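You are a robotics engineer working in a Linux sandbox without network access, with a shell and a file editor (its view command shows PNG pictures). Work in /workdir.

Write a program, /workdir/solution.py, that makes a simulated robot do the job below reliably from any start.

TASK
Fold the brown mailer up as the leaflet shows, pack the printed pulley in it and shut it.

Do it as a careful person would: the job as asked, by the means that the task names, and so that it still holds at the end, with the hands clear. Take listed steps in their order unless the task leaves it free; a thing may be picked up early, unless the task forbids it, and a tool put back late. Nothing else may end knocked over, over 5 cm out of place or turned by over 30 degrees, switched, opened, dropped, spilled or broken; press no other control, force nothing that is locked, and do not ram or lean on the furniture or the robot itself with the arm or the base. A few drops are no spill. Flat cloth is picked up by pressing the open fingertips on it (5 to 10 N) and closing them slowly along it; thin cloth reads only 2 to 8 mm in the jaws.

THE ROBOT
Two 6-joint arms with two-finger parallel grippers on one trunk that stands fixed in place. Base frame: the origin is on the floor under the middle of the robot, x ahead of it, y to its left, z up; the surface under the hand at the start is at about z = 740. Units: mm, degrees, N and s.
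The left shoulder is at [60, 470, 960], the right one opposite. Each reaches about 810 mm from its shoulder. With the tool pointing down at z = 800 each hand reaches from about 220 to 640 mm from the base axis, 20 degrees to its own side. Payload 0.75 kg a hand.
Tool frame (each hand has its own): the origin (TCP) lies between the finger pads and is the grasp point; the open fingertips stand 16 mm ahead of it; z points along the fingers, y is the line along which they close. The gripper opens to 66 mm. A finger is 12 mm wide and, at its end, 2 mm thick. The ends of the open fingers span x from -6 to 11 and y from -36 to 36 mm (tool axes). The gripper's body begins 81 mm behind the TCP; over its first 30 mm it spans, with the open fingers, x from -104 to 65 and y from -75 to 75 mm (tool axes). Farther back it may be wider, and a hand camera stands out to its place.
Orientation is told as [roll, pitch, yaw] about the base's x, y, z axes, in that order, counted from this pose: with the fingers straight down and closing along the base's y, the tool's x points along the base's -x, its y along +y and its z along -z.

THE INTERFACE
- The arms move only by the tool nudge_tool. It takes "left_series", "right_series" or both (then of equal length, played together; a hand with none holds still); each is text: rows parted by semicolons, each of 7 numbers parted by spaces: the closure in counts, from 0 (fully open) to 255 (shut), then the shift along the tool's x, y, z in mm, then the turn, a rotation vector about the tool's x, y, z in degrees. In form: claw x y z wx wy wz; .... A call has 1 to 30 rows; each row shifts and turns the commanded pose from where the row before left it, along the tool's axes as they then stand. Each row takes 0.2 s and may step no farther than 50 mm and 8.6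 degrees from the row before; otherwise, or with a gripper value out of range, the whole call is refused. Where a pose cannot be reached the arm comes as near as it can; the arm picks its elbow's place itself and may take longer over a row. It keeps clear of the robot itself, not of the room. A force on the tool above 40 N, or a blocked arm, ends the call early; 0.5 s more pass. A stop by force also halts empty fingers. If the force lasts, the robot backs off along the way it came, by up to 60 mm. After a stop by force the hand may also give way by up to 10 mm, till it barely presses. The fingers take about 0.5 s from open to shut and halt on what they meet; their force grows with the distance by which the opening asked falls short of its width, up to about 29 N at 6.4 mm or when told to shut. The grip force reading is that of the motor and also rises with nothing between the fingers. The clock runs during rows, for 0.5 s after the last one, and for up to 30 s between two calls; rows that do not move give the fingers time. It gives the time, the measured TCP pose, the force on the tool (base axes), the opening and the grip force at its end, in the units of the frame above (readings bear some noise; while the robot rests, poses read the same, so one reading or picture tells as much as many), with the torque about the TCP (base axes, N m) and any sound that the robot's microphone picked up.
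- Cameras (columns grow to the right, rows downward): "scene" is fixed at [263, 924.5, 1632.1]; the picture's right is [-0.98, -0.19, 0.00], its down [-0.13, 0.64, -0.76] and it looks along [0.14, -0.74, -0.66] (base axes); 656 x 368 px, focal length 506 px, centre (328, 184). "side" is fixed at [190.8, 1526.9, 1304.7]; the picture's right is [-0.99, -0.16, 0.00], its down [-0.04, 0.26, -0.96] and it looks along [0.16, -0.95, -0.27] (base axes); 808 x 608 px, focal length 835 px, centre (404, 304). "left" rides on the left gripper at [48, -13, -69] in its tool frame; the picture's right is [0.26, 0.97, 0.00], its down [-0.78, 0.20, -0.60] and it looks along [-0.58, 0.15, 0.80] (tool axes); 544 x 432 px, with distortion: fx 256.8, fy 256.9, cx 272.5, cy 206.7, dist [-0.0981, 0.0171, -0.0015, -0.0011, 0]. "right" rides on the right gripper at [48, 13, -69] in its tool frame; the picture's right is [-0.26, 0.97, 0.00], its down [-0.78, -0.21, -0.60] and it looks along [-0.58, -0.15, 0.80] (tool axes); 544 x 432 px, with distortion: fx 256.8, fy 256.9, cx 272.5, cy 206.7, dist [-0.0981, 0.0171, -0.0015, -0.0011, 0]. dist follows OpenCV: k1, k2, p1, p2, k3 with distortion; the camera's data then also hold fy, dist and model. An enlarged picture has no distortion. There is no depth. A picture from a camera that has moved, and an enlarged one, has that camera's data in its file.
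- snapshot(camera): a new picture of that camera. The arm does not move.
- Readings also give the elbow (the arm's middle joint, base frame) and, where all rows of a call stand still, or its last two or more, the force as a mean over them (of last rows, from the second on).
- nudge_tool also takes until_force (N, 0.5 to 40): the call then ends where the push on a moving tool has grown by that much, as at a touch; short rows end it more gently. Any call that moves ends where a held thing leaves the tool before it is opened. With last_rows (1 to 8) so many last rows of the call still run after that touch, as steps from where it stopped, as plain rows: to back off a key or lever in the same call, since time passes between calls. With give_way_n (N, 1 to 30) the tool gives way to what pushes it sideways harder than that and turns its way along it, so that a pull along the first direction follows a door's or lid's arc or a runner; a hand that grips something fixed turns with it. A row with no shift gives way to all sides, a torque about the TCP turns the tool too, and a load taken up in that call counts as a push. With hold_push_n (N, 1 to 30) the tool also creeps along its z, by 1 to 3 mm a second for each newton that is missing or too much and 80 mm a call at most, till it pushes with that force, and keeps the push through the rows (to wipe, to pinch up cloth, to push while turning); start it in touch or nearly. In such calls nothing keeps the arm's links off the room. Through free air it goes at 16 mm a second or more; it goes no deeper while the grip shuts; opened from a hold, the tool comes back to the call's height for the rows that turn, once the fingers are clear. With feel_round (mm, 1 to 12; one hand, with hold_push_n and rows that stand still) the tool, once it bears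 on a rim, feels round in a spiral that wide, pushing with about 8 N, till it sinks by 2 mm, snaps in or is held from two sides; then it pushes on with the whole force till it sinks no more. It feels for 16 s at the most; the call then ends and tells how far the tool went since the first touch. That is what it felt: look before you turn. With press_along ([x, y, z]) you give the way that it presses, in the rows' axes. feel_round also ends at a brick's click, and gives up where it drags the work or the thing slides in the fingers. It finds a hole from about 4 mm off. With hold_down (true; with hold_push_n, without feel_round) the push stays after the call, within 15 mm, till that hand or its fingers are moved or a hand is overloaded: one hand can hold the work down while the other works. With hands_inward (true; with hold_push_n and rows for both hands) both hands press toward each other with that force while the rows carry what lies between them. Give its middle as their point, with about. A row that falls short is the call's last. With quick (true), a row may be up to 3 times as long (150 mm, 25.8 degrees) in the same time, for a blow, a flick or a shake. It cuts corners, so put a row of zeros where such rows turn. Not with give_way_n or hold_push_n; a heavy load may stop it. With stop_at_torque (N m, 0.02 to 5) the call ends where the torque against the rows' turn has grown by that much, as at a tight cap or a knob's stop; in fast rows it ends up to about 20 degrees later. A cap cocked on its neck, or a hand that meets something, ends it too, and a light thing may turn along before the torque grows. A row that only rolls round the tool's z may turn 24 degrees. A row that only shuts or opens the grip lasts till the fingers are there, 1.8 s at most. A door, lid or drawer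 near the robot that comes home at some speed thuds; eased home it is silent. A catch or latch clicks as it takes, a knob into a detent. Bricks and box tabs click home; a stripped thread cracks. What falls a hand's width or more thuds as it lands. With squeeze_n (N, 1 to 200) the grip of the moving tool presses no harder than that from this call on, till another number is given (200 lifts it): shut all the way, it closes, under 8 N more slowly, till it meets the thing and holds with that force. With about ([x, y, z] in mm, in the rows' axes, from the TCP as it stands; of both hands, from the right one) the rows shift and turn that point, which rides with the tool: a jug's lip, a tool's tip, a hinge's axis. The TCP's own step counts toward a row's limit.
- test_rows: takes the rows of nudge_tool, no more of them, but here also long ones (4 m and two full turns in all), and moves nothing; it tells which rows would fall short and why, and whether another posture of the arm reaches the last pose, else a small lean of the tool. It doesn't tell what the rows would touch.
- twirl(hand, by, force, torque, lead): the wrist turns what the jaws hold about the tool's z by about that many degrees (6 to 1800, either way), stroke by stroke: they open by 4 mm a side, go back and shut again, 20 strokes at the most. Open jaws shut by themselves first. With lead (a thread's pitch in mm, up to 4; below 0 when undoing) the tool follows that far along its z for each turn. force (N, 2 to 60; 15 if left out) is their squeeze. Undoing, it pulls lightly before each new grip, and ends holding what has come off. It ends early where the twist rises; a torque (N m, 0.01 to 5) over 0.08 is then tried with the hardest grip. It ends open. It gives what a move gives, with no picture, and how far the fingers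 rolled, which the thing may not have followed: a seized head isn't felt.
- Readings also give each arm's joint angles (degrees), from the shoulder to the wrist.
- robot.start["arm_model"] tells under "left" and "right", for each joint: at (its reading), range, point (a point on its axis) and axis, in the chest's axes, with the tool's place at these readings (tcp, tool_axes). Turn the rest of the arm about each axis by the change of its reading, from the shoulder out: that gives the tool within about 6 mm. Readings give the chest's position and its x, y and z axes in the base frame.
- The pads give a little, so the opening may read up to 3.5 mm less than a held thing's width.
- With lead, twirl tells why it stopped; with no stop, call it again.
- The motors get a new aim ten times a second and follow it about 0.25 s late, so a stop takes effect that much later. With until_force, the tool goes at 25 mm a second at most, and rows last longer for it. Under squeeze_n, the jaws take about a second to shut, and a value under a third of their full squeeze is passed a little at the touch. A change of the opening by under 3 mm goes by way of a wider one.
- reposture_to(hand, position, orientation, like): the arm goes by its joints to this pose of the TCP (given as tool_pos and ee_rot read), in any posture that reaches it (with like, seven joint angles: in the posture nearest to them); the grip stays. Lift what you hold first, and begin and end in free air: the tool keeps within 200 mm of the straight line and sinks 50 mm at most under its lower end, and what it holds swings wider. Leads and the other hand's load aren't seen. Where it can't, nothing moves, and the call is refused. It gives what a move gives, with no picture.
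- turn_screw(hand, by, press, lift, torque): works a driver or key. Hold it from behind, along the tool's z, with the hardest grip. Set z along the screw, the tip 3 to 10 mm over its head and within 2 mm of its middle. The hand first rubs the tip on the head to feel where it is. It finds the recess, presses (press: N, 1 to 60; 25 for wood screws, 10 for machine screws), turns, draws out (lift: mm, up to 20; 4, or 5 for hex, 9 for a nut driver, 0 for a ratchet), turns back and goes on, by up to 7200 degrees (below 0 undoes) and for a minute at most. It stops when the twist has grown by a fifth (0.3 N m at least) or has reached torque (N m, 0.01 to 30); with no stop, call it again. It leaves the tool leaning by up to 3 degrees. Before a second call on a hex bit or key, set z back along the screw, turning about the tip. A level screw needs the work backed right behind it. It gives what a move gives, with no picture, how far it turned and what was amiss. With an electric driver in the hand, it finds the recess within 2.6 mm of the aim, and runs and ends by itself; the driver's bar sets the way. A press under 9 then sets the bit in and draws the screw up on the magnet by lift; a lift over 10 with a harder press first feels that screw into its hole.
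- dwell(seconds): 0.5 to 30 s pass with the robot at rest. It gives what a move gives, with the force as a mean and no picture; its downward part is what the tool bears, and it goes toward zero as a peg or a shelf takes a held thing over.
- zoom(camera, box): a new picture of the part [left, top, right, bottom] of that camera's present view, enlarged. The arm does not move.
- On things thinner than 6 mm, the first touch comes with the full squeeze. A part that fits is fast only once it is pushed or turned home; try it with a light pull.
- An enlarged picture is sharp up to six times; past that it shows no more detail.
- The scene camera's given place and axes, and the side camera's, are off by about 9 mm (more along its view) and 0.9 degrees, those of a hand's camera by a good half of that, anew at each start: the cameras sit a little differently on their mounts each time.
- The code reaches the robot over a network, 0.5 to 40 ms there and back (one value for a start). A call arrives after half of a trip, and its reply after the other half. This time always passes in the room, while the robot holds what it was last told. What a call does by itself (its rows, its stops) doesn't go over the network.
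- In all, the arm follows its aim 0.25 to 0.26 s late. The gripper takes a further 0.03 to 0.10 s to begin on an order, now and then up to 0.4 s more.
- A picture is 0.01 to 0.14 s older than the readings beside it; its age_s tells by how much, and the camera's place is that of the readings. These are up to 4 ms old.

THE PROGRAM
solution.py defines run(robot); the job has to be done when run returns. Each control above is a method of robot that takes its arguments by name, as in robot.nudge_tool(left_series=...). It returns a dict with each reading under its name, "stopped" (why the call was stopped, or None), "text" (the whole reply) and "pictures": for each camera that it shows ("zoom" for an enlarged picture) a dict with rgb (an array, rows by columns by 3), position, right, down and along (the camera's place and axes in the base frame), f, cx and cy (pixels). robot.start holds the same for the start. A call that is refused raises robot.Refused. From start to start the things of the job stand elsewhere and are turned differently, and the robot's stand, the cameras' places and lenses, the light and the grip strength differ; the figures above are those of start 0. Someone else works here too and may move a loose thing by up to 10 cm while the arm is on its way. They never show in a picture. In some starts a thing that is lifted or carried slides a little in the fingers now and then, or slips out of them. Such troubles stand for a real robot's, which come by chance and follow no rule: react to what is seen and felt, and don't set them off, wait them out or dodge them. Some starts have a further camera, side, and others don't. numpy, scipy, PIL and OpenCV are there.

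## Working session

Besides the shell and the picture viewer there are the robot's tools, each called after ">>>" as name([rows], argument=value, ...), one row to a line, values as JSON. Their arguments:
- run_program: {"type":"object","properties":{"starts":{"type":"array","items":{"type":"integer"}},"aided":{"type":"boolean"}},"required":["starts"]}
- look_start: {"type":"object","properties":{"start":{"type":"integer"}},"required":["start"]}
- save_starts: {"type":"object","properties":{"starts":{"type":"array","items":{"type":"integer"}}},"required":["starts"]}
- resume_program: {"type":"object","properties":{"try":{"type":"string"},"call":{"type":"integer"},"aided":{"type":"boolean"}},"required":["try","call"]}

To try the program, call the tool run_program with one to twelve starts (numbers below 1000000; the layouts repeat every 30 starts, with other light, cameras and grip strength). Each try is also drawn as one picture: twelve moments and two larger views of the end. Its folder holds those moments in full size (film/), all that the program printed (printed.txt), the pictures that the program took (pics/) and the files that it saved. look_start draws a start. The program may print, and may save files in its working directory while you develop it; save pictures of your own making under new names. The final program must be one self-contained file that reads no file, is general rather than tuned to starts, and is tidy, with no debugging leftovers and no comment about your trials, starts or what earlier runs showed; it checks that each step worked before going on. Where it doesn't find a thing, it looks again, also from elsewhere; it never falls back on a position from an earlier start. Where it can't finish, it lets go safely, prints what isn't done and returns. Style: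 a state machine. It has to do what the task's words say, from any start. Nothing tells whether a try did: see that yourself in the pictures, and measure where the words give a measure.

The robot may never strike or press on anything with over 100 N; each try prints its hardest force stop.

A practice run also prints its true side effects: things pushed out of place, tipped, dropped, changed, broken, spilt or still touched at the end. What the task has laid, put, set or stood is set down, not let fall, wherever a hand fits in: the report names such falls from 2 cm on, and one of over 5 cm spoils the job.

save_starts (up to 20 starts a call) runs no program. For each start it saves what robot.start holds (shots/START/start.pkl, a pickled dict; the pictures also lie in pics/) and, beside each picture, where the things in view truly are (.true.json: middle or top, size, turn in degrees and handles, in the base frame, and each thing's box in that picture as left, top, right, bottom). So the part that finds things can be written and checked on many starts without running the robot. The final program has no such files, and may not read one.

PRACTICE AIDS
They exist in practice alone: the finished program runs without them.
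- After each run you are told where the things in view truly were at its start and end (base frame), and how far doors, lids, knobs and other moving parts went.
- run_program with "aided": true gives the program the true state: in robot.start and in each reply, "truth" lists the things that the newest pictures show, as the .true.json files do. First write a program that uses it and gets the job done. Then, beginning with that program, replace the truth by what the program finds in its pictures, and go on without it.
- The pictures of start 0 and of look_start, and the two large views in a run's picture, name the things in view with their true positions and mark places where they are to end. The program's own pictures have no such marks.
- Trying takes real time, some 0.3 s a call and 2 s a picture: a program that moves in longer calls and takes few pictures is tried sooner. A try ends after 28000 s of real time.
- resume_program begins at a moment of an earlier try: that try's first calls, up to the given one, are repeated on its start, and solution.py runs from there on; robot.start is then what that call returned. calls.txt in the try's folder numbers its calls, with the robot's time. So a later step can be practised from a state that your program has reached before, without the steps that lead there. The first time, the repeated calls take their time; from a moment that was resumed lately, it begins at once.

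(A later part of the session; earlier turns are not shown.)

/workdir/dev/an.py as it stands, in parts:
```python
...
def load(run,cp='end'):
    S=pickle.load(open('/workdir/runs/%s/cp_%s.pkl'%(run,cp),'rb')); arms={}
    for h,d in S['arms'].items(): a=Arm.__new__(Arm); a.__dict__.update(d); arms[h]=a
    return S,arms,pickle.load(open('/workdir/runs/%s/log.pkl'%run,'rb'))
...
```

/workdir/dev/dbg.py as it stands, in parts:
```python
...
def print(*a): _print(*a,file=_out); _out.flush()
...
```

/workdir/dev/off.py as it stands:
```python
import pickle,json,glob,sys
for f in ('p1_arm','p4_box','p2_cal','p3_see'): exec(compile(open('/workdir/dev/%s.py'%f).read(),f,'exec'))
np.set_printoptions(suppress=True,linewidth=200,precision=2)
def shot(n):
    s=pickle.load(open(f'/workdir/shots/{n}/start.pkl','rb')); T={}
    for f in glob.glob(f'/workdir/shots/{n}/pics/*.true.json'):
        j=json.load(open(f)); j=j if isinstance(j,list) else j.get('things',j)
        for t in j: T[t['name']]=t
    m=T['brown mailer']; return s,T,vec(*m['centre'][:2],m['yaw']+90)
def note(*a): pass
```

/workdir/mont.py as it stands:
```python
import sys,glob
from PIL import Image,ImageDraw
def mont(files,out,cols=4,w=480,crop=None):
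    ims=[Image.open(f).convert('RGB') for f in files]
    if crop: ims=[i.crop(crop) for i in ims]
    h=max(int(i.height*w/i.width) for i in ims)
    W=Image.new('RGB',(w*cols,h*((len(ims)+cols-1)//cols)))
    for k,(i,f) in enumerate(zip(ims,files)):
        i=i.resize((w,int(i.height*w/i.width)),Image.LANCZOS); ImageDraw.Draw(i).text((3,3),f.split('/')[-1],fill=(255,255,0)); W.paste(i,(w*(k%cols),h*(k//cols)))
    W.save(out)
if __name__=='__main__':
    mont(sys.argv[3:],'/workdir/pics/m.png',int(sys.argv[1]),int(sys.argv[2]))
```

```bash
cd /workdir/dev; cat p2_cal.py p3_see.py
```

```text
# ---------------------------------------------------------------- cameras

class View:
    """A picture with its lens; pos and rot are the camera's place and axes."""

    def __init__(self, picture):
        self.rgb = picture["rgb"]
        self.height, self.width = self.rgb.shape[:2]
        self.focal = vec(picture["f"], picture.get("fy", picture["f"]))
        self.centre = vec(picture["cx"], picture["cy"]) - 0.5
        self.dist = np.array(picture.get("dist", np.zeros(5)), float)
        self.pos = np.array(picture["position"], float)
        self.rot = nearest_rotation(np.column_stack([picture[k] for k in ("right", "down", "along")]))
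        self.hand = self.q = None
        smooth = cv2.GaussianBlur(self.rgb.astype(np.float32), (0, 0), 0.7)
        red, green, blue = np.log(smooth + 4).transpose(2, 0, 1)
        self.bright, self.shade = smooth.max(2), (red + green) / 2
        self.green = green - np.maximum(red, blue)
        cool = (red - blue)[(self.bright > 70) & (red < blue + 0.02) & (self.green < 0.1)]
        table = np.median(cool[cool < np.percentile(cool, 20) + 0.12]) if cool.size > 2000 else -0.22
        self.tint = (red - blue - table) / 0.76         # 0 on the blue table, 1 on the brown card
        dark = (self.bright < 75) & (np.abs(cv2.blur(self.tint, (3, 3)) - 0.42) < 0.27)
        self.robot = cv2.dilate(cv2.erode(dark.astype(np.uint8), np.ones((4, 4))), np.ones((11, 11)))
        self.card = np.interp(self.tint, [0.2, 0.7, 0.85], [-1, -0.3, 1]) * (1 - self.robot) * (self.green < 0.1)

    def project(self, points, pose=None):
        pos, rot = pose or (self.pos, self.rot)
        d = (points - pos) @ rot
        depth = np.maximum(d[..., 2], 1e-3)
        x, y = d[..., 0] / depth, d[..., 1] / depth
        k1, k2, p1, p2, k3 = self.dist
        r2 = np.minimum(x * x + y * y, 4)
        gain = 1 + r2 * (k1 + r2 * (k2 + r2 * k3))
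        xs, ys = np.clip(x, -2, 2), np.clip(y, -2, 2)
        bent = np.stack([x * gain + 2 * p1 * xs * ys + p2 * (r2 + 2 * xs * xs),
                         y * gain + p1 * (r2 + 2 * ys * ys) + 2 * p2 * xs * ys], -1)
        return self.centre + self.focal * bent

    def inside(self, px, margin=4):
        return ((px[..., 0] > margin) & (px[..., 0] < self.width - 1 - margin)
                & (px[..., 1] > margin) & (px[..., 1] < self.height - 1 - margin))

    def clear_at(self, px):
        return self.inside(px) & (sample(self.robot, px, 0) == 0)

    def edge_normals(self, points, tangents, pose=None):
        px = self.project(points, pose)
        along = self.project(points + 0.3 * tangents, pose) - px
        normals = np.column_stack([along[:, 1], -along[:, 0]])
        return px, normals / (np.linalg.norm(normals, axis=1, keepdims=True) + 1e-9)


def sample(image, px, order=1):
    return map_coordinates(image, [px[..., 1], px[..., 0]], order=order, mode="nearest")


def find_steps(image, px, normals, reach, low, high):
    """Along each normal, where the picture (clipped to low..high) rises most, and by how much."""
    s = np.arange(-reach - 1, reach + 1.01, 0.5)
    profile = sample(image, px[:, None] + normals[:, None] * s[:, None])
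    clipped = np.clip(profile, low, high)
    rise, slope, s = clipped[:, 4:] - clipped[:, :-4], profile[:, 4:] - profile[:, :-4], s[2:-2]
    best = ((rise + 0.1 * slope) * (1 - 0.4 * np.abs(s) / reach)).argmax(1)
    rows = np.arange(len(px))
    weight = np.maximum(slope - 0.5 * slope[rows, best][:, None], 0) * (np.abs(s - s[best][:, None]) < 2.6)
    offset = (weight * s).sum(1) / (weight.sum(1) + 1e-9)
    return px + normals * offset[:, None], rise[rows, best]


def find_contrast(image, px, normals, reach):
    """Along each normal, where the picture changes most either way, and by how much."""
    s = np.arange(-reach - 1, reach + 1.01, 0.5)
    across = px[:, None] + normals[:, None] * s[:, None]
    profile = sum(sample(image, across + t * normals[:, None, ::-1] * vec(1, -1)) for t in (-2, 0, 2)) / 3
    change = np.abs(profile[:, 4:] - profile[:, :-4])
    return px + normals * s[2:-2][change.argmax(1)][:, None], change.max(1)


def robust(gaps, scale):
    """These gaps, shrunk so that far ones count little in a sum of squares."""
    return np.sign(gaps) * scale * np.sqrt(np.log1p((gaps / scale) ** 2))


# Edges of one finger that a hand camera sees against the background: ends (tool frame), samples.
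FINGER_EDGES = (((8.9, 2.0, 15.5), (19.0, 24.0, -34.5), 14),
                ((-0.9, 0.0, 15.5), (8.9, 0.0, 15.5), 5),
                ((-19.0, 5.06, -34.5), (-0.9, 0.0, 15.5), 14))


def finger_edge_points(opening):
    points, tangents = [], []
    for side in (-1, 1):
        for a, b, count in FINGER_EDGES:
            a, b = np.array(a), np.array(b)
            p = a + (b - a) * ((np.arange(count) + 1.2) / (count + 1.4))[:, None]
            points.append((p + vec(0, opening / 2 - 0.08, 0)) * vec(1, side, 1))
            tangents.append(np.tile(unit(b - a) * vec(side, 1, side), (count, 1)))
    return np.vstack(points), np.vstack(tangents)


def fit_mount(nominal, view, opening):
    """A hand camera's true place in the tool frame, from where it sees its own fingers."""
    x = np.zeros(6)

    def mount(x):
        return nominal[0] + x[:3], nominal[1] @ turn(x[3:])

    def misfit(x):
        return np.r_[((view.project(points[ok], mount(x)) - hits[ok]) * normals[ok]).sum(1),
                     x * vec(0.07, 0.07, 0.07, 0.6, 0.6, 0.6) * reach / 3]

    points, tangents = finger_edge_points(opening)
    for reach in (45, 30, 20, 12, 6, 4, 3):
        px, normals = view.edge_normals(points, tangents, mount(x))
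        hits, rise = find_steps(view.bright, px, normals, reach, 55, 110)
        ok = (rise > 15) & view.inside(px)
        fit = least_squares(misfit, x, loss="cauchy", f_scale=reach / 6)
        x = fit.x
    return mount(x), (np.abs(fit.fun[:-6]) < 0.6).sum() / len(points)


# ---------------------------------------------------------------- finding things

GRID = 4.0
TABLE_GRID = np.stack(np.meshgrid(np.arange(60, 900, GRID), np.arange(-600, 600, GRID), TABLE_Z, indexing="ij"), -1)[:, :, 0]


def from_above(view, image):
    px = view.project(TABLE_GRID)
    return sample(image.astype(np.float32), px) * view.inside(px)


def find_blank(view, yaws):
    """Roughly where this picture shows the flat blank, and how well (about 1 for all of it)."""
    evidence, found = from_above(view, view.card), []
    offsets = np.stack(np.meshgrid(*[np.arange(-75, 76) * GRID] * 2, indexing="ij"), -1)
    for yaw in yaws:
        shape = (panel_at(offsets @ turn([0, 0, yaw])[:2, :2]) >= 0).astype(np.float32)
        pattern = (2 * shape - cv2.dilate(shape, np.ones((11, 11)))) / shape.sum()
        score = cv2.filter2D(evidence, -1, pattern, borderType=cv2.BORDER_CONSTANT)
        found.append((vec(*TABLE_GRID.reshape(-1, 3)[score.argmax(), :2], yaw), score.max()))
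    return max(found, key=lambda f: f[1])


def match_outline(view, place):
    """Points of the flat blank's outline, where the picture shows them, and the outline's normals there."""
    box, pos, rot = Mailer(place), view.pos, view.rot

    def misfit(x):
        px = view.project(points[ok], (pos + x[:3], turn(x[3:]) @ rot))
        return np.r_[((px - hits[ok]) * normals[ok]).sum(1), x * vec(1, 1, 1, 2, 2, 2) * reach / 50]

    for reach in (20, 12, 7, 4, 3):
        _, flat, points, tangents, outline = box.edges_from(pos)
        px, normals = view.edge_normals(points, tangents, (pos, rot))
        hits, rise = find_steps(-view.tint, px, normals, reach, -1, 0)
        ok = outline & view.inside(px) & (rise > 0.25) & view.clear_at(hits)
        fit = least_squares(misfit, np.zeros(6), loss="cauchy", f_scale=reach / 6)
        pos, rot = pos + fit.x[:3], turn(fit.x[3:]) @ rot
    good = np.abs(fit.fun[:-6]) < 1
    note('match', view.hand, good.sum(), len(good))
    if good.sum() < max(40, 0.6 * len(good)):
        return None
    return flat[ok][good], hits[ok][good], normals[ok][good]


def fit_arm_errors(arms, groups):
    """Fits both arms' errors, and the place of each group of sightings, to the outlines that were seen."""
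    n = len(ERROR_SPREAD)
    spread = np.tile(ERROR_SPREAD, 2)

    def misfit(x):
        parts = [x[:2 * n] / spread * 1.5]
        for place, (_, sightings) in zip(x[2 * n:].reshape(-1, 3), groups):
            rot, shift = Mailer(place).frame("floor")
            for view, (points, hits, normals) in sightings:
                pose = arms[view.hand].camera_pose(view.q, x[HANDS.index(view.hand) * n:][:n])
                parts.append(0.3 * ((view.project(points @ rot.T + shift, pose) - hits) * normals).sum(1))
        return np.concatenate(parts)

    start = np.concatenate([arms[h].errors for h in HANDS] + [place for place, _ in groups])
    fit = least_squares(misfit, start, loss="soft_l1", x_scale=np.r_[spread, np.ones(3 * len(groups))], max_nfev=12)
    for hand, errors in zip(HANDS, fit.x[:2 * n].reshape(2, n)):
        arms[hand].learn(errors)
    for group, place in zip(groups, fit.x[2 * n:].reshape(-1, 3)):
        group[0][:] = place
    return np.sqrt(np.mean(fit.fun[2 * n:] ** 2)) / 0.3


def area_score(views, box):
    """How much card, and how little else, the pictures show where the mailer would be."""
    corners = [c @ rot.T + shift for c, rot, shift in zip(CORNERS, *box.all_frames())]
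    ends, score = np.cumsum([len(c) for c in corners])[:-1], 0
    for view in views:
        mask = np.zeros(view.card.shape, np.uint8)
        for px in np.split(np.clip(view.project(np.vstack(corners)) * 4, -8000, 8000).astype(np.int32), ends):
            cv2.fillPoly(mask, [px], 1, shift=2)
        score += cv2.mean(view.card, mask)[0] * cv2.countNonZero(mask)
    return score / 60


def edge_score(views, box):
    """How many of the edges that the mailer would show are in the pictures, less those that are not."""
    score = 0
    for view in views:
        _, _, points, tangents, outline = box.edges_from(view.pos)
        px, normals = view.edge_normals(points, tangents)
        tint = np.clip([sample(view.tint, px + gap * normals) for gap in (-4, -2, 2, 4)], 0, 1)
        outer = np.interp(tint[1] - tint[2], [0.05, 0.2], [-1, 0])
        inner = np.interp(find_contrast(view.shade, px, normals, 2)[1], [0.03, 0.13], [-0.3, 0.6]) * (tint.min(0) > 0.8)
        score += (np.where(outline, outer, inner) * view.clear_at(px)).sum()
    return score


def search_place(views, box):
    """The place, up to a hand's length from the given one, where the pictures show the mailer."""
    for reach, swing, count in ((125, 30, 5), (25, 16, 2), (10, 6, 2), (4, 2, 1)):
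        steps = np.linspace(-1, 1, 2 * count + 1)
        tried = (Mailer(box.place + vec(x * reach, y * reach, a * swing), box.angles)
                 for x in steps for y in steps for a in np.linspace(-1, 1, 5))
        box = max(tried, key=lambda b: area_score(views, b))
    return box


def search_folds(views, box, names):
    """The angles of these creases that the pictures show; the given ones stay unless others fit better."""
    expected = box.angles

    def score(b):
        return area_score(views, b) + edge_score(views, b) - sum(min(abs(b.angles[n] - expected[n]) / 5, 3) for n in names)

    found = []
    for b in (box, max((box.folded(dict.fromkeys(names, a)) for a in range(0, 91, 10)), key=score)):
        for name in names * min(len(names), 2):
            b = max((b.folded({name: a}) for a in [b.angles[name], *range(-12, 105, 4)]), key=score)
        found.append(b)
    return max(found, key=score)


def refine_mailer(views, box, names):
    """Fits the place and these creases to the edges; also gives the share of the outline that fits."""
    start, x = box, np.zeros(3 + len(names) + 6 * len(views))
    spread = np.r_[30, 30, 15, np.full(len(names), 5.0), np.tile([0.5, 0.5, 0.5, 0.15, 0.15, 0.15], len(views))]

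    def unpack(x):
        angles = {name: start.angles[name] + change for name, change in zip(names, x[3:])}
        cameras = [(v.pos + c[:3], turn(c[3:]) @ v.rot) for v, c in zip(views, x[3 + len(names):].reshape(-1, 6))]
        return Mailer(start.place + x[:3], {**start.angles, **angles}), cameras

    def gaps(x):
        box, cameras = unpack(x)
        rots, shifts = box.all_frames()
        return np.concatenate([((view.project(turned(rots[panel], flat) + shifts[panel], camera) - hits) * normals).sum(1)
                               for view, camera, (panel, flat, hits, normals) in zip(views, cameras, matches)])

    for reach in (14, 9, 6, 4, 3):
        box, cameras = unpack(x)
        matches, weights, due = [], [], 1
        for view, camera in zip(views, cameras):
            panel, flat, points, tangents, outline = box.edges_from(camera[0])
            px, normals = view.edge_normals(points, tangents, camera)
            outer, rise = find_steps(-view.tint, px, normals, reach, -1, 0)
            inner, contrast = find_contrast(view.shade, px, normals, min(reach, 4))
            hits = np.where(outline[:, None], outer, inner)
            ok = np.where(outline, rise > 0.2, contrast > 0.1) & view.clear_at(hits)
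            matches.append([a[ok] for a in (panel, flat, hits, normals)])
            weights.append(np.where(outline, 1, 0.3)[ok])
            due += (outline & view.clear_at(px)).sum()
        weights = np.concatenate(weights)
        x = least_squares(lambda x: np.r_[robust(gaps(x), reach / 4) * weights, 1.5 * x / spread], x, x_scale=spread, max_nfev=6).x
    return unpack(x)[0], (np.abs(gaps(x)[weights == 1]) < 2).sum() / max(due, 80)


def find_mailer(views, expected, names):
    """The mailer as the pictures show it, these creases being in doubt, and the share of its outline that fits."""
    found = []
    for attempt in range(4):
        box = search_place(views, found[-1][0] if attempt > 1 else expected) if attempt else expected
        box = refine_mailer(views, box, [n for n in NAMES if box.frame(n)[0][2, 2] < cosd(3) and n not in names])[0]
        for _ in range(2):
            box = search_folds(views, box, names)
            box, share = refine_mailer(views, box, [n for n in NAMES if n in names or box.frame(n)[0][2, 2] < cosd(3)])
            if share > 0.93 and np.linalg.norm(box.place - expected.place) < 3:
                break
        found.append((box, share))
        if share > 0.88:
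            break
    return max(found, key=lambda f: f[1])


PULLEY_RADIUS, PULLEY_HEIGHT, TRAY_FLOOR = 24.0, 24.0, 4.0


def hull_middle(px):
    moments = cv2.moments(cv2.convexHull(px.astype(np.float32)))
    return vec(moments["m10"], moments["m01"]) / (moments["m00"] + 1e-9), moments["m00"]


def find_pulley(view):
    """The middle of the green pulley's underside, if this picture shows the whole of it."""
    count, labels = cv2.connectedComponents(cv2.morphologyEx((view.green > 0.17).astype(np.uint8), cv2.MORPH_OPEN, np.ones((3, 3))))
    rims = np.array([(PULLEY_RADIUS * cosd(a), PULLEY_RADIUS * sind(a), z) for a in range(0, 360, 15) for z in (0, PULLEY_HEIGHT)])
    places = TABLE_GRID[::4, ::4].reshape(-1, 3) + TRAY_FLOOR * UP
    found = []
    for label in range(1, count):
        px = np.argwhere(labels == label)[:, ::-1]
        if len(px) < 40 or not view.inside(px, 1).all():
            continue
        middle, area = hull_middle(px)
        place = places[np.linalg.norm(view.project(places) - middle, axis=1).argmin()]
        for _ in range(4):
            slopes = (view.project(place + np.eye(3)[:2]) - view.project(place)).T
            drawn, drawn_area = hull_middle(view.project(place + rims))
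            place = place + np.r_[np.linalg.lstsq(slopes, middle - drawn, rcond=None)[0], 0]
        found.append((abs(np.log(area / (drawn_area + 1) + 1e-3)), place))
    misfit, place = min(found, key=lambda f: f[0], default=(1, None))
    return place if misfit < 0.22 else None


def room_on_table(views, place):
    """For each cell of the table grid, how far (mm) it lies inside the free part of the table."""
    free = panel_at((TABLE_GRID - Mailer(place).at(0, 0, 0)) @ turn([0, 0, place[2]])) >= 0
    for view in views:
        bare = (np.abs(view.tint) < 0.17) & (view.robot == 0) & (view.green < 0.1)
        free |= from_above(view, cv2.erode(bare.astype(np.uint8), np.ones((2, 2)))) > 0.9
    free = cv2.morphologyEx(free.astype(np.uint8), cv2.MORPH_CLOSE, np.ones((5, 5)))
    return GRID * (cv2.distanceTransform(free, cv2.DIST_L2, 5) - cv2.distanceTransform(1 - free, cv2.DIST_L2, 5))


def best_work_place(room, pulley):
    """The place where both arms reach the mailer best and neither it nor the hands meet other things."""
    blank = np.array(mirrored([(-112, 90), (-80, 150), (-50, 205), (50, 205), (80, 150), (195, 128), (262, 60), (264, 0)]))
    hands = np.array(mirrored([(-85, 255), (0, 262), (95, 255)]) + [(150, 220), (185, -275)])
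    camera = np.array([(-85, 285), (-10, 325), (95, 285)])
    spots = np.stack(np.meshgrid(np.arange(340, 421, 4), np.arange(-220, 21, 5)), -1).reshape(-1, 1, 2)
    found = []

    def crowding(points):
        return np.maximum(-sample(room, (points - TABLE_GRID[0, 0, :2])[..., ::-1] / GRID), 0)

    for yaw in range(-29, 5, 3):
        axes = turn([0, 0, yaw])[:2, :2].T
        cost = (((spots[:, 0] - vec(364, -20)) / vec(14, 35)) ** 2).sum(1) + ((yaw + 5) / 4) ** 2
        cost += crowding(spots + blank @ axes).sum(1) * 0.4 + np.minimum(crowding(spots + hands @ axes), 30).sum(1) * 0.1
        cost += np.maximum(50 - np.linalg.norm(spots + camera @ axes - pulley[:2], axis=2), 0).sum(1) * 0.15
        found.append((cost.min(), vec(*spots[cost.argmin(), 0], yaw)))
    return min(found, key=lambda f: f[0])[1]
```

```bash
sed -n 80,160p /tmp/sweep.txt | cut -c1-230; cat /workdir/dev/t.py | head -60
```

```text
fold the flap | limit 4 l 2 fold_flap:410; leanl -8 [410]
shut the lid | L>flap 0 tip tr@tuck_in:436; leanl -54 [436]
##### (380, -100, -18)
raise the front wall | limit 2 l 2 raise_by_ear:160
fold the back wall | limit 2 l 2 raise_by_ear:166; table 10 r rail fold_back:208; stand 0 r rail fold_back:217; leanl -31 [158]
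fold the right ears | table 12 r rail fold_ear:238; stand 0 r cam tr@fold_ear:237; R>right wing 4 rail fold_ear:239
fold the left ears | miss -11 l fold_ear:238; limit 0 l 2 fold_ear:238; L>left wing 4 rail fold_ear:239
straighten the walls | limit 6 r 6 hold:58; leanl -10 [260]
roll the left side | hands 21 rail cam roll_side:314
roll the right side | limit 3 r 6 fold_side:296; hands 21 cam rail roll_side:314
fold the left wing | hands 22 cam rail fold_wing:347; stand 22 r mount fold_wing:340; R>right wing 4 cam fold_wing:340; leanl -28 [347]
pack the pulley | limit 5 l 2 pack:380; L>left wing 2 rail tr@pack:378
shut the lid | L>flap 0 tip tr@tuck_in:436; leanl -42 [436]
##### (400, -100, -30)
raise the front wall | speed -30 r tr@hold:57; q5 9 r tr@hold:57; limit 3 l 2 raise_by_ear:160; leanl -19 [160]
fold the front wall | leanl -7 [184]
fold the back wall | miss -62 r fold_back:219; limit 0 r 4 fold_back:216; table 10 r rail fold_back:208; stand 0 r rail fold_back:217; leanl -51 [158]
fold the right ears | limit 1 l 2 hold:58; table 12 r rail fold_ear:238; stand 0 r rail tr@fold_ear:237; R>right wing 4 rail fold_ear:239
fold the left ears | miss -15 l fold_ear:238; limit 0 r 6 hold:58; L>left wing 5 mount fold_ear:239; leanl -25 [238]
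straighten the walls | limit 0 r 6 hold:58; leanl -33 [260]
roll the left side | q5 9 r fold_side:293; limit 1 l 2 tr@fold_side:292
roll the right side | q5 13 r roll_side:310; limit 0 r 6 tr@fold_side:292; hands 21 cam rail roll_side:314; stand 0 r rail tr@fold_side:292
fold the left wing | hands 11 cam rail fold_wing:349; R>right wing 4 cam fold_wing:340; leanl -31 [347]
pack the pulley | L>left wing 4 rail pack:372
fold the flap | limit 0 l 2 fold_flap:410; leanl -16 [406]
shut the lid | L>flap 0 tip tr@tuck_in:436; leanl -52 [436]
##### (350, -20, -5)
raise the front wall | speed -30 l raise_by_ear:160; q5 12 l raise_by_ear:165; stand 21 l cam raise_by_ear:158
fold the front wall | stand 17 l rail tr@fold_front:183
fold the back wall | table 10 r rail fold_back:208; stand 13 r rail fold_back:217
fold the right ears | table 12 r rail fold_ear:238; stand 8 r cam tr@fold_ear:237; R>right wing 4 rail fold_ear:239
fold the left ears | table 12 l rail fold_ear:238; L>left wing 4 rail fold_ear:239
roll the left side | hands 21 rail cam roll_side:314
roll the right side | hands 21 cam rail roll_side:314
fold the right wing | stand 24 l mount fold_wing:340
fold the left wing | stand 17 r mount fold_wing:340; R>right wing 4 cam fold_wing:340; leanl -6 [347]
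shut the lid | leanl -12 [436]
##### (385, -20, -5)
raise the front wall | speed -28 l raise_by_ear:160; q5 14 l raise_by_ear:158
fold the back wall | limit 1 l 2 raise_by_ear:166; table 10 r rail fold_back:208
fold the right ears | table 12 r rail fold_ear:238; R>right wing 4 rail fold_ear:239
fold the left ears | table 12 l rail fold_ear:238; L>left wing 4 rail fold_ear:239
roll the left side | hands 21 rail cam roll_side:314
roll the right side | hands 21 cam rail roll_side:314
fold the left wing | R>right wing 4 cam fold_wing:340; leanl -11 [347]
shut the lid | leanl -18 [436]
##### (364, -20, -15)
fold the back wall | miss -3 r fold_back:219; limit 0 r 4 fold_back:217; table 10 r rail fold_back:208; stand 0 r rail fold_back:217; leanl -12 [158]
fold the right ears | table 12 r rail fold_ear:238; stand 0 r cam tr@fold_ear:237; R>right wing 4 rail fold_ear:239
fold the left ears | table 12 l rail fold_ear:238; L>left wing 4 rail fold_ear:239
roll the left side | limit 0 l 6 roll_side:310; hands 21 rail cam roll_side:314
roll the right side | hands 21 cam rail roll_side:314
fold the left wing | stand 17 r mount fold_wing:340; R>right wing 4 cam fold_wing:340; leanl -8 [347]
shut the lid | leanl -20 [436]
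##### (364, -20, 5)
raise the front wall | speed -59 l raise_by_ear:165; miss -5 l grip:140; q5 5 l raise_by_ear:165; limit 0 l 4 tr@raise_by_ear:157; stand 5 l cam raise_by_ear:158
fold the front wall | miss -22 l fold_front:184; limit 0 l 4 tr@fold_front:183; L>front 0 finger tr@fold_front:183
fold the back wall | speed -120 l tr@hold:57; miss -180 l raise_by_ear:158; q5 1 l tr@hold:57; limit 0 l 4 tr@lift_edge:113; table 10 r rail fold_back:208
fold the right ears | table 12 r rail fold_ear:238; R>right wing 4 rail fold_ear:239
fold the left ears | table 12 l rail fold_ear:238; stand 22 l cam tr@fold_ear:237; L>left wing 4 rail fold_ear:239
straighten the walls | stand 21 l cam tr@right_walls:256
roll the left side | hands 21 rail cam roll_side:314
roll the right side | limit 2 r 6 roll_side:310; hands 21 cam rail roll_side:314
fold the right wing | stand 23 l mount fold_wing:340
fold the left wing | R>right wing 4 cam fold_wing:340; leanl -8 [347]
pack the pulley | leanl -8 []
shut the lid | leanl -8 [436]
from dry import *
import dry
for place in eval(sys.argv[1]):
    b,J=new(place); print('#####',place)
    if len(sys.argv)>2:
        for g in J.calibration_poses(): J.travel(g,0)
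        J.travel(J.look_poses()); b.report('cal')
    while (st:=J.steps_left()):
        name,_,f,*args=st[0]
        if 'pulley' in name:
            p=vec(520,290,744) if place[1]>-80 else vec(533,20,744); J.travel({'left':J.before_pulley('left',p,120)},0); J.travel({'left':J.before_pulley('left',p,50)},0); J.pack('left',p); J.done.add('packed')
        else: f(*args)
        b.worst={k:v for k,v in b.worst.items() if not('>' in k and v[1][0] in('tip','finger') and not v[1][1].startswith('tr@'))}
        b.report(name); J.travel(J.look_poses()); b.report(' look')
```

```bash
cd /workdir; python3 mont.py 4 480 $(for i in $(seq 0 19); do ls shots/$i/pics/*scene.png; done); python3 - <<'E'
import json,glob
for i in range(20):
    T={}
    for f in glob.glob('/workdir/shots/%d/pics/*.true.json'%i):
        d=json.load(open(f))
        for t in (d if isinstance(d,list) else d.get('things',d)):
            T[t['name']]=t
    print(i,'; '.join('%s (%d,%d) %d'%(n[:14],*t.get('centre',t.get('top',[0,0]))[:2],t.get('yaw',0)+(90 if n=='brown mailer' else 0)) for n,t in T.items() if not n.startswith('brown mailer ')))
E
```

```text
0 brown mailer (392,-29) -20; printed pulley (548,286) 83; order tray (548,286) 83
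1 brown mailer (393,18) -6; printed pulley (562,301) 72
2 brown mailer (368,38) -11; printed pulley (513,294) -5; order tray (513,294) -5
3 brown mailer (394,-90) -5; printed pulley (688,227) 58
4 brown mailer (387,31) 22; printed pulley (435,298) 10; order tray (435,298) 10
5 brown mailer (295,33) 3; printed pulley (517,298) -118; order tray (517,298) -118
6 brown mailer (353,70) -32; printed pulley (520,292) -10
7 brown mailer (300,-136) -27; printed pulley (533,20) 121; mailer leaflet (561,-530) -123
8 brown mailer (370,-92) -50; printed pulley (593,118) -162
9 brown mailer (330,-1) 0; printed pulley (509,341) -36; order tray (509,341) -36
10 brown mailer (298,44) 3; printed pulley (494,281) 41; order tray (494,281) 41
11 brown mailer (282,23) -24; printed pulley (491,320) -172; order tray (491,320) -172
12 brown mailer (352,64) 9; printed pulley (443,292) -129; order tray (443,292) -129
13 brown mailer (365,-38) -2; printed pulley (452,310) 83
14 brown mailer (257,-7) -2; printed pulley (449,318) 101; order tray (449,318) 101
15 brown mailer (260,38) 15; printed pulley (498,308) -69; order tray (498,308) -69
16 brown mailer (355,66) 8; printed pulley (345,341) 176; order tray (345,341) 176
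17 brown mailer (356,-59) -13; printed pulley (495,294) 131; order tray (495,294) 131
18 brown mailer (300,-10) -16; printed pulley (296,298) 68; order tray (296,298) 68
19 brown mailer (362,-54) 3; printed pulley (619,280) -22
```

View /workdir/pics/m.png

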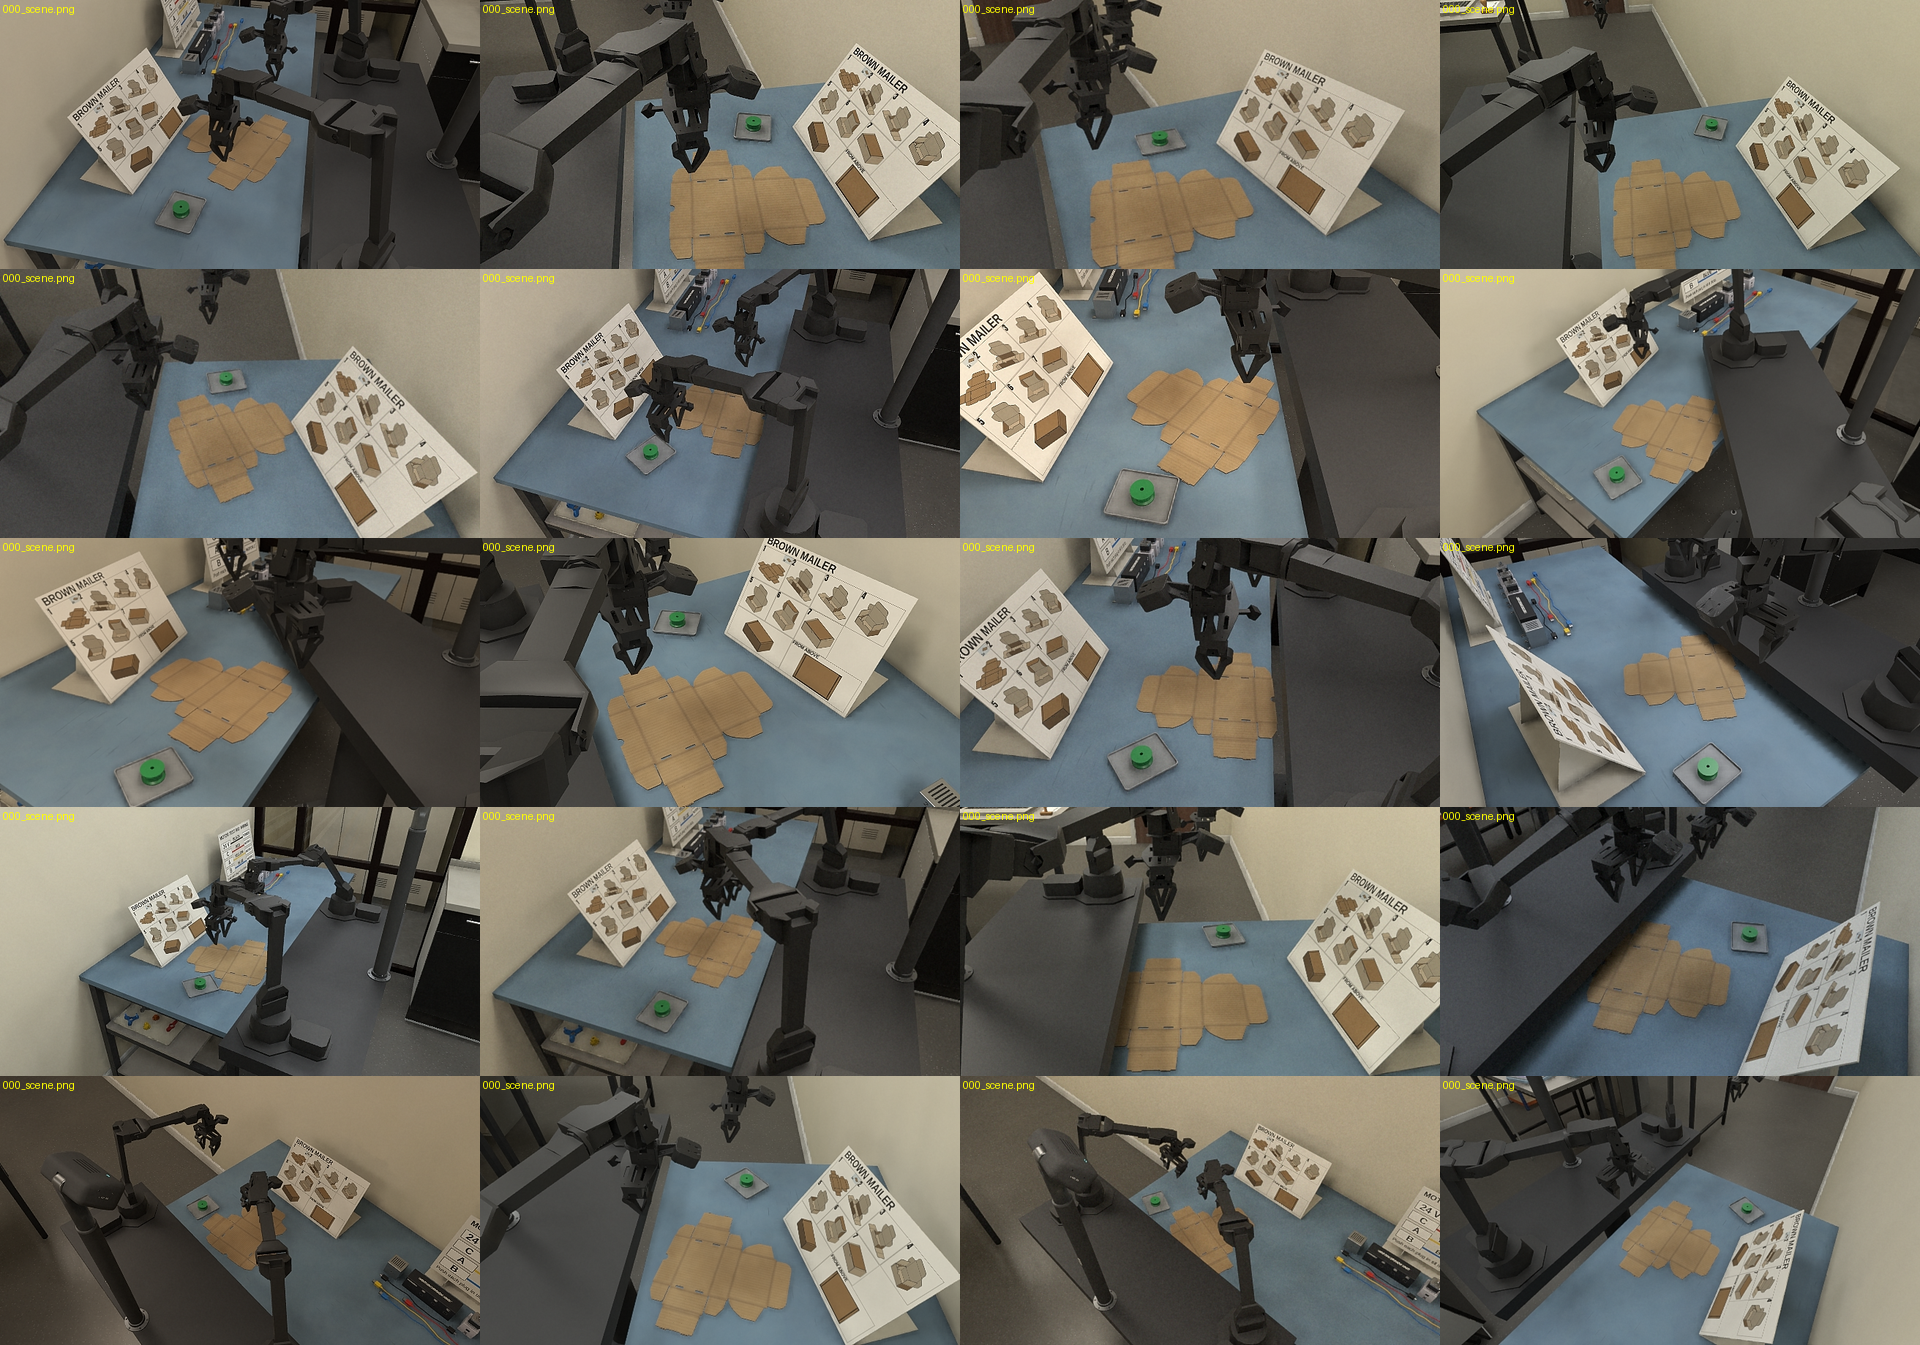

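```bash
cd /workdir; for d in runs/049*; do echo $d; grep -E '^(cal|work|LOOK|STEP (move|raise))' $d/out.txt | awk '/STEP raise/{exit} {print}' | tail -n +7 | cut -c1-70 | grep -v STEP | tr '\n' ';'; echo; done; cat dev/dry.py | head -90
```

```text
runs/049_start15
cal [259.9, 39.1, 14.7] 0.59;work [356 -15 -5] [498 309 744];LOOK #40 1.00 (363 -21 -8)  | err [0.5 0.3 0.1] F=4!0;LOOK #51 1.00 (358 -16 -7)  | err [0.1 0.4 0.1] F=5!0;cal [356.4, -16.7, -7.1] 0.29;cal [357.2, -16.6, -7.1] 0.35;LOOK #60 0.99 (357 -17 -7)  | err [0.0 0.0 -0.1] ;
runs/049_start3
cal [394.4, -85.8, -4.1] 0.71;work [372 -20 -5] [685 237 744];LOOK #40 1.00 (377 -23 -5)  | err [0.5 5 1.1] ;cal [376.3, -27.9, -4.7] 0.32;cal [377.7, -24.6, -5.2] 0.4;LOOK #49 1.00 (378 -24 -5)  | err [0.0 0.0 0.8] ;
runs/049_start4
cal [389.2, 28.9, 21.6] 0.66;work [364 -20 -5] [435 298 744];LOOK #40 1.00 (381 -16 3)  | err [2.7 -0.7 -0.2] ;LOOK #51 1.00 (375 -20 -1)  | err [3 -2.0 -0.6] ;LOOK #62 1.00 (370 -18 -2)  | err [2.9 -1.8 -0.1] ;cal [370.4, -16.5, -2.2] 0.23;cal [371.7, -16.6, -2.0] 0.3;LOOK #71 1.00 (372 -17 -2)  | err [0.0 0.0 -0.0] ;LOOK #82 0.99 (369 -18 -4)  | err [0.0 0.0 0.2] ;
runs/049_start5

runs/049_start6
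cal [353.8, 69.3, -32.5] 0.74;work [364 -20 -5] [526 294 744];LOOK #40 1.00 (354 -13 -14)  | err [0.4 -0.1 -0.2] F=4!0;LOOK #51 1.00 (360 -20 -11)  | err [0.7 -0.7 -0.6] F=5!0;LOOK #62 1.00 (361 -19 -8)  | err [1.3 -0.4 -0.8] F=5!0;cal [357.6, -18.9, -8.1] 0.27;cal [359.4, -20.9, -7.7] 0.37;LOOK #71 1.00 (360 -21 -8)  | err [0.0 0.0 -0.8] ;
runs/049_start9
cal [330.2, 1.5, -0.1] 0.62;work [364 -20 -5] [512 351 744];LOOK #40 1.00 (362 -18 -3)  | err [0.6 2.5 -0.0] ;cal [360.3, -19.6, -2.9] 0.25;cal [361.3, -18.8, -3.0] 0.3;LOOK #49 1.00 (362 -19 -3)  | err [0.0 0.0 0.1] ;
import pickle,sys,inspect
from scipy.spatial import cKDTree
for f in ('p1_arm','p4_box','p2_cal','p3_see','p5_job','p6_run'): exec(compile(open('/workdir/dev/%s.py'%f).read(),f,'exec'))
np.set_printoptions(suppress=True,linewidth=200,precision=0)
START=pickle.load(open('/workdir/shots/1/start.pkl','rb'))
LOW=[]
def rep(*a): pass
def cp(*a): pass
def pic(*a,**k): pass
def fine(*a): pass
def note(*a): pass
def boxpts(x,y,s,d=10):
    g=[np.linspace(a,b,max(2,int((b-a)/d)+1)) for a,b in (x,y,s)]; P=np.stack(np.meshgrid(*g,indexing='ij'),-1); m=np.ones(P.shape[:3],bool); m[1:-1,1:-1,1:-1]=False
    P=P[m]; P[:,2]=15.5-P[:,2]; return P
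PARTS={'rail':boxpts((-30,20),(-75,75),(97,125)),'cam':boxpts((20,65),(-22,22),(82,105)),'body':boxpts((-28,28),(-32,32),(97,225)),'mount':boxpts((-104,-20),(-25,25),(105,170))}
def fingers(o):
    P=[]
    for s in list(range(0,30,3))+list(range(30,98,8)):
        f=min(s/70,1)
        for x in np.linspace(-1-25*f,9+14*f,3 if s<20 else 5):
            for y in (7*f,2+29*f):
                for k in(-1,1): P.append((x,k*(o/2+y),15.5-s))
    return np.array(P)
def handpts(a):
    tip,R=a.pose; o=66*(1-a.claw/255); F=fingers(o); d={'tip':F[F[:,2]>5],'finger':F[F[:,2]<=5],**PARTS}
    d={k:(P-TIP)@R.T+tip for k,P in d.items()}
    pts=a.chain(a.q)[2]; ax=unit(pts[4]-pts[2]); e1=unit(cross(ax,UP)); e2=cross(ax,e1)
    d['arm']=np.array([pts[4]-ax*t+28*(e1*cosd(w)+e2*sind(w)) for t in range(-20,200,20) for w in range(0,360,45)])
    return np.vstack(list(d.values())),np.concatenate([[k]*len(P) for k,P in d.items()])
def panel_dist(box,name,P):
    R,t=box.frame(name); L=(P-t)@R; poly=np.array(PANELS[name][3],float); A=poly; B=np.roll(poly,-1,0); D=B-A
    w=L[:,None,:2]-A; f=np.clip((w*D).sum(2)/(D*D).sum(1),0,1); d=np.linalg.norm(w-f[...,None]*D,axis=2).min(1)
    ins=(((A[:,1]>L[:,1:2])!=(B[:,1]>L[:,1:2]))&(w[...,0]<w[...,1]*D[:,0]/np.where(D[:,1]==0,1,D[:,1]))).sum(1)%2==1
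    return np.hypot(np.where(ins,0,d),np.maximum(abs(L[:,2]-MID)-MID,0))
class Dry(Body):
    def __init__(s):
        s.start=START; super().__init__(s); s.queue={h:[] for h in HANDS}; s.worst={}; s.rows=0; s.calls=0; s.job=None; s.skip=()
        for h,a in s.arms.items():
            def wrap(a=a,f=a.row_to):
                def g(tip,rot,claw,push):
                    r=f(tip,rot,claw,push); s.queue[a.name].append((a.aim_q.copy(),tip,claw)); return r
                return g
            a.row_to=wrap()
            def wrap2(a=a,f=a.within_reach):
                def g(tip,rot):
                    r=f(tip,rot)
                    if tip[2]<950: s.note('lean'+a.name[0],-np.linalg.norm(turn_of(r@rot.T)),([f.lineno for f in inspect.stack(0) if f.filename=='p5_job' and f.function not in('go','press','follow','travel')][:1] if r is not rot else 0,))
                    return r
                return g
            a.within_reach=wrap2()
    def take(s,r): s.reply=r
    def dwell(s,**k): return {'stopped':None}
    def snapshot(s,**k): pass
    def note(s,key,val,info):
        if key not in s.worst or val<s.worst[key][0]: s.worst[key]=(val,info)
    def nudge_tool(s,**k):
        fr=[f for f in inspect.stack(0) if f.filename in('p5_job','p6_run') and f.function not in('go','press','follow')]; where='%s:%d'%(fr[0].function,fr[0].lineno) if fr else '-'
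        if fr and fr[0].function=='travel' and len(fr)>1: where='tr@%s:%d'%(fr[1].function,fr[1].lineno)
        s.calls+=1
        for i in range(max(map(len,s.queue.values()))):
            s.rows+=1
            for h,Q in s.queue.items():
                if i<len(Q):
                    a=s.arms[h]; q,tip,a.claw=Q[i]; s.note('speed',-abs(q-a.q).max(),(h[0],where)); a.q=q; a.opening=max(47 if 'pack' in where else 2.2,66*(1-a.claw/255))
                    s.note('miss',-np.linalg.norm(a.pose[0]-tip),(h[0],where)); s.note('q5',abs(q[4]),(h[0],where))
                    m=np.minimum(q-a.limits[:,0],a.limits[:,1]-q); s.note('limit',m.min(),(h[0],int(m.argmin())+1,where))
            H={h:handpts(a) for h,a in s.arms.items()}
            d,j=cKDTree(H['left'][0]).query(H['right'][0]); i0=d.argmin(); s.note('hands',d[i0],(H['left'][1][j[i0]],H['right'][1][i0],where))
            for h,(P,N) in H.items():
                LOW.append(((P[P[:,2]<775]-s.job.box.at(0,0,0))@s.job.box.axes,where))
                far=(N!='tip')&(N!='finger'); z=np.where(far,P[:,2]-740,99); s.note('table',z.min(),(h[0],N[z.argmin()],where))
                d=np.hypot(np.maximum(P[:,0]-180,0),np.maximum(abs(P[:,2]-803)-30,0)); s.note('stand',d.min(),(h[0],N[d.argmin()],where))
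                d=np.where(abs(P[:,1])<260,(625+(P[:,2]-740)*.5-P[:,0])*.9,999); s.note('leaflet',d.min(),(h[0],N[d.argmin()],where))
                for n in PANELS:
                    if n in s.skip or abs(s.job.box.frame(n)[0][2,2])>.999 and s.job.box.frame(n)[1][2]<741: continue
                    d=panel_dist(s.job.box,n,P); s.note(h[0].upper()+'>'+n,d.min(),(N[d.argmin()],where))
        s.queue={h:[] for h in HANDS}; s.clicks=2
        return {'stopped':None}
    def report(s,title):
        lim=dict(leanl=-6,leanr=-6,speed=-22,miss=-1,q5=14,limit=6,hands=25,table=12,stand=24,leaflet=10)
        o='; '.join('%s %.0f %s'%(k,v,' '.join(map(str,i))) for k,(v,i) in s.worst.items() if v<lim.get(k,5))
        if o: print(title,'|',o)
        s.worst={}
def new(place,**ang):
    b=Dry(); J=Job.__new__(Job); Hands.__init__(J,b); J.box=Mailer(place).folded({k.replace('_',' '):v for k,v in ang.items()}); b.job=J; J.work=vec(*place); J.done={'learnt'}
    J.travel(J.look_poses()); b.worst={}; b.rows=0
    return b,J
```

```bash
cd /workdir/dev; (python3 t.py "[(365,-165,-6),(365,-165,2),(375,-165,10)]" > /tmp/s1.txt 2>&1 &  python3 t.py "[(370,-120,0),(370,-120,7),(370,-80,5)]" > /tmp/s2.txt 2>&1; wait); cat /tmp/s1.txt /tmp/s2.txt | sed -E 's/table 1[0-2] [lr] rail [a-z_:0-9]+;? ?//; s/[LR]>(left|right) wing [0-9] [a-z]+ [a-z_:0-9@]+;? ?//; s/hands 2[0-9] [a-z]+ [a-z]+ roll_side:314;? ?//; s/stand (1[5-9]|2[0-9]) [lr] [a-z]+ [a-z_:0-9@]+;? ?//' | grep -vE '\| *$'
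```

```text
##### (365, -165, -6)
raise the front wall | speed -27 r tr@raise_by_ear:157; limit 6 l 2 hold:58; stand 3 r cam raise_by_ear:158
 look | limit 6 l 2 travel:35
fold the front wall | limit 1 l 2 hold:58; 
 look | limit 1 l 2 travel:35
fold the back wall | leanl -9 [57]; limit 0 l 2 hold:58; 
roll the left side | leanl -12 [314]
roll the right side | miss -1 r roll_side:310; limit 0 r 6 fold_side:296; 
fold the left wing | leanl -42 [347]
pack the pulley | leanl -17 [379]; limit 2 l 2 pack:380; L>front 1 cam pack:380
##### (365, -165, 2)
fold the front wall | limit 3 l 2 hold:58
 look | limit 3 l 2 travel:35
fold the back wall | leanl -8 [57]; limit 2 l 2 hold:58; 
roll the left side | limit 6 l 2 roll_side:314; leanl -11 [314]
roll the right side | miss -1 r roll_side:310; limit 0 r 6 fold_side:296; 
fold the left wing | leanl -41 [347]
pack the pulley | leanl -22 [379]; limit 2 l 2 pack:380; L>front 2 cam pack:380
##### (375, -165, 10)
fold the front wall | limit 6 l 2 hold:58
 look | limit 6 l 2 travel:35
fold the back wall | leanl -9 [57]; limit 2 l 2 hold:58; 
fold the left ears | stand 12 l cam tr@fold_ear:237; 
roll the left side | leanl -13 [314]
roll the right side | miss -2 r roll_side:310; limit 0 r 6 fold_side:296; 
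fold the right wing | leanl -7 [339]; 
fold the left wing | leanl -42 [347]
pack the pulley | leanl -28 [379]; limit 2 l 2 pack:380; L>front 0 cam pack:380; 
##### (370, -120, 0)
roll the right side | limit 0 r 6 fold_side:296; 
fold the left wing | leanl -31 [347]
pack the pulley | leanl -9 [379]; limit 4 l 2 pack:380; L>lid 0 rail tr@pack:378; 
##### (370, -120, 7)
roll the right side | miss -1 r roll_side:310; limit 0 r 6 fold_side:296; 
fold the left wing | leanl -31 [347]
pack the pulley | leanl -13 [379]; limit 4 l 2 pack:380; L>front 5 cam pack:380; L>lid 3 rail tr@pack:378; 
##### (370, -80, 5)
roll the right side | limit 0 r 6 fold_side:296; 
fold the left wing | leanl -22 [347]
pack the pulley | limit 5 l 2 pack:380; L>lid 0 rail tr@pack:378; L>flap 0 rail tr@pack:378; 
```

```bash
cd /workdir/dev; cat rm.py; ls ../runs | tail -12; python3 - <<'E'
import json,glob
for i in (7,8,0):
    T={}
    for f in glob.glob('/workdir/shots/%d/pics/*.true.json'%i):
        d=json.load(open(f))
        for t in (d if isinstance(d,list) else d.get('things',d)):
            T[t['name']]=t
    for n,t in T.items():
        if not n.startswith('brown'): print(i,t)
E
python3 - <<'E'
import pickle
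log=pickle.load(open('/workdir/runs/048_start7/log.pkl','rb'))
T={}
for e in log[:40]:
    for t in e[3].get('truth',[]): T.setdefault(t['name'],t)
for n,t in T.items():
    if not n.startswith('brown'): print(t)
E
```

```text
exec(open('/workdir/dev/off.py').read())
d='/workdir/runs/'+sys.argv[1]; room=pickle.load(open(d+'/room.pkl','rb')); log={e[0]:e for e in pickle.load(open(d+'/log.pkl','rb'))}; K,_=pickle.load(open(d+'/views.pkl','rb'))
S=pickle.load(open(d+'/cp_end.pkl','rb')); ims=[]
k=[k for k in K if k['cam']=='scene'][0]; v=View(log[k['n']][3]['pictures']['scene'])
a=np.dstack([from_above(v,v.rgb[...,c]) for c in (2,1,0)]).astype(np.uint8); b=np.dstack([np.clip(128+room*3,0,255)]*3).astype(np.uint8)
for im in (a,b):
    im=cv2.resize(im,None,fx=2,fy=2); box=Mailer(S['job']['work'])
    for c in CORNERS: cv2.polylines(im,[(((c@box.axes.T+box.at(0,0,0))[:,:2]-TABLE_GRID[0,0,:2])[:,::-1]/2).astype(np.int32)],True,(0,255,255))
    ims.append(im[::-1,::-1])
cv2.imwrite('/workdir/pics/m.png',np.hstack(ims))
046_start16
047_start1
048_start11
048_start16
048_start2
048_start7
049_start15
049_start3
049_start4
049_start5
049_start6
049_start9
7 {'name': 'printed pulley', 'centre': [533.0, 20.0, 756.0], 'size': [48.0, 48.0, 24.0], 'yaw': 121.0, 'tilt': 0, 'foot_top_z': [744.0, 768.0]}
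7 {'name': 'mailer leaflet', 'centre': [561.0, -530.0, 873.0], 'size': [420.0, 193.0, 265.0], 'yaw': -123.0, 'tilt': 0, 'foot_top_z': [740.0, 1005.0]}
8 {'name': 'printed pulley', 'centre': [593.0, 118.0, 756.0], 'size': [48.0, 48.0, 24.0], 'yaw': -162.0, 'tilt': 0, 'foot_top_z': [744.0, 768.0], 'box': [204, 228, 235, 258]}
0 {'name': 'printed pulley', 'centre': [548.0, 286.0, 756.0], 'size': [48.0, 48.0, 24.0], 'yaw': 83.0, 'tilt': 0, 'foot_top_z': [744.0, 768.0], 'box': [250, 157, 286, 197]}
0 {'name': 'order tray', 'centre': [548.0, 286.0, 745.0], 'size': [130.0, 110.0, 10.0], 'yaw': 83.0, 'tilt': 0, 'foot_top_z': [740.0, 750.0], 'box': [213, 122, 326, 214]}
{'name': 'printed pulley', 'centre': [533.0, 20.0, 756.0], 'size': [48.0, 48.0, 24.0], 'yaw': 121.0, 'tilt': 0, 'foot_top_z': [744.0, 768.0]}
{'name': 'mailer leaflet', 'centre': [561.0, -530.0, 873.0], 'size': [420.0, 193.0, 265.0], 'yaw': -123.0, 'tilt': 0, 'foot_top_z': [740.0, 1005.0]}
{'name': 'order tray', 'centre': [533.0, 20.0, 745.0], 'size': [130.0, 110.0, 10.0], 'yaw': 121.0, 'tilt': 0, 'foot_top_z': [740.0, 750.0]}
```

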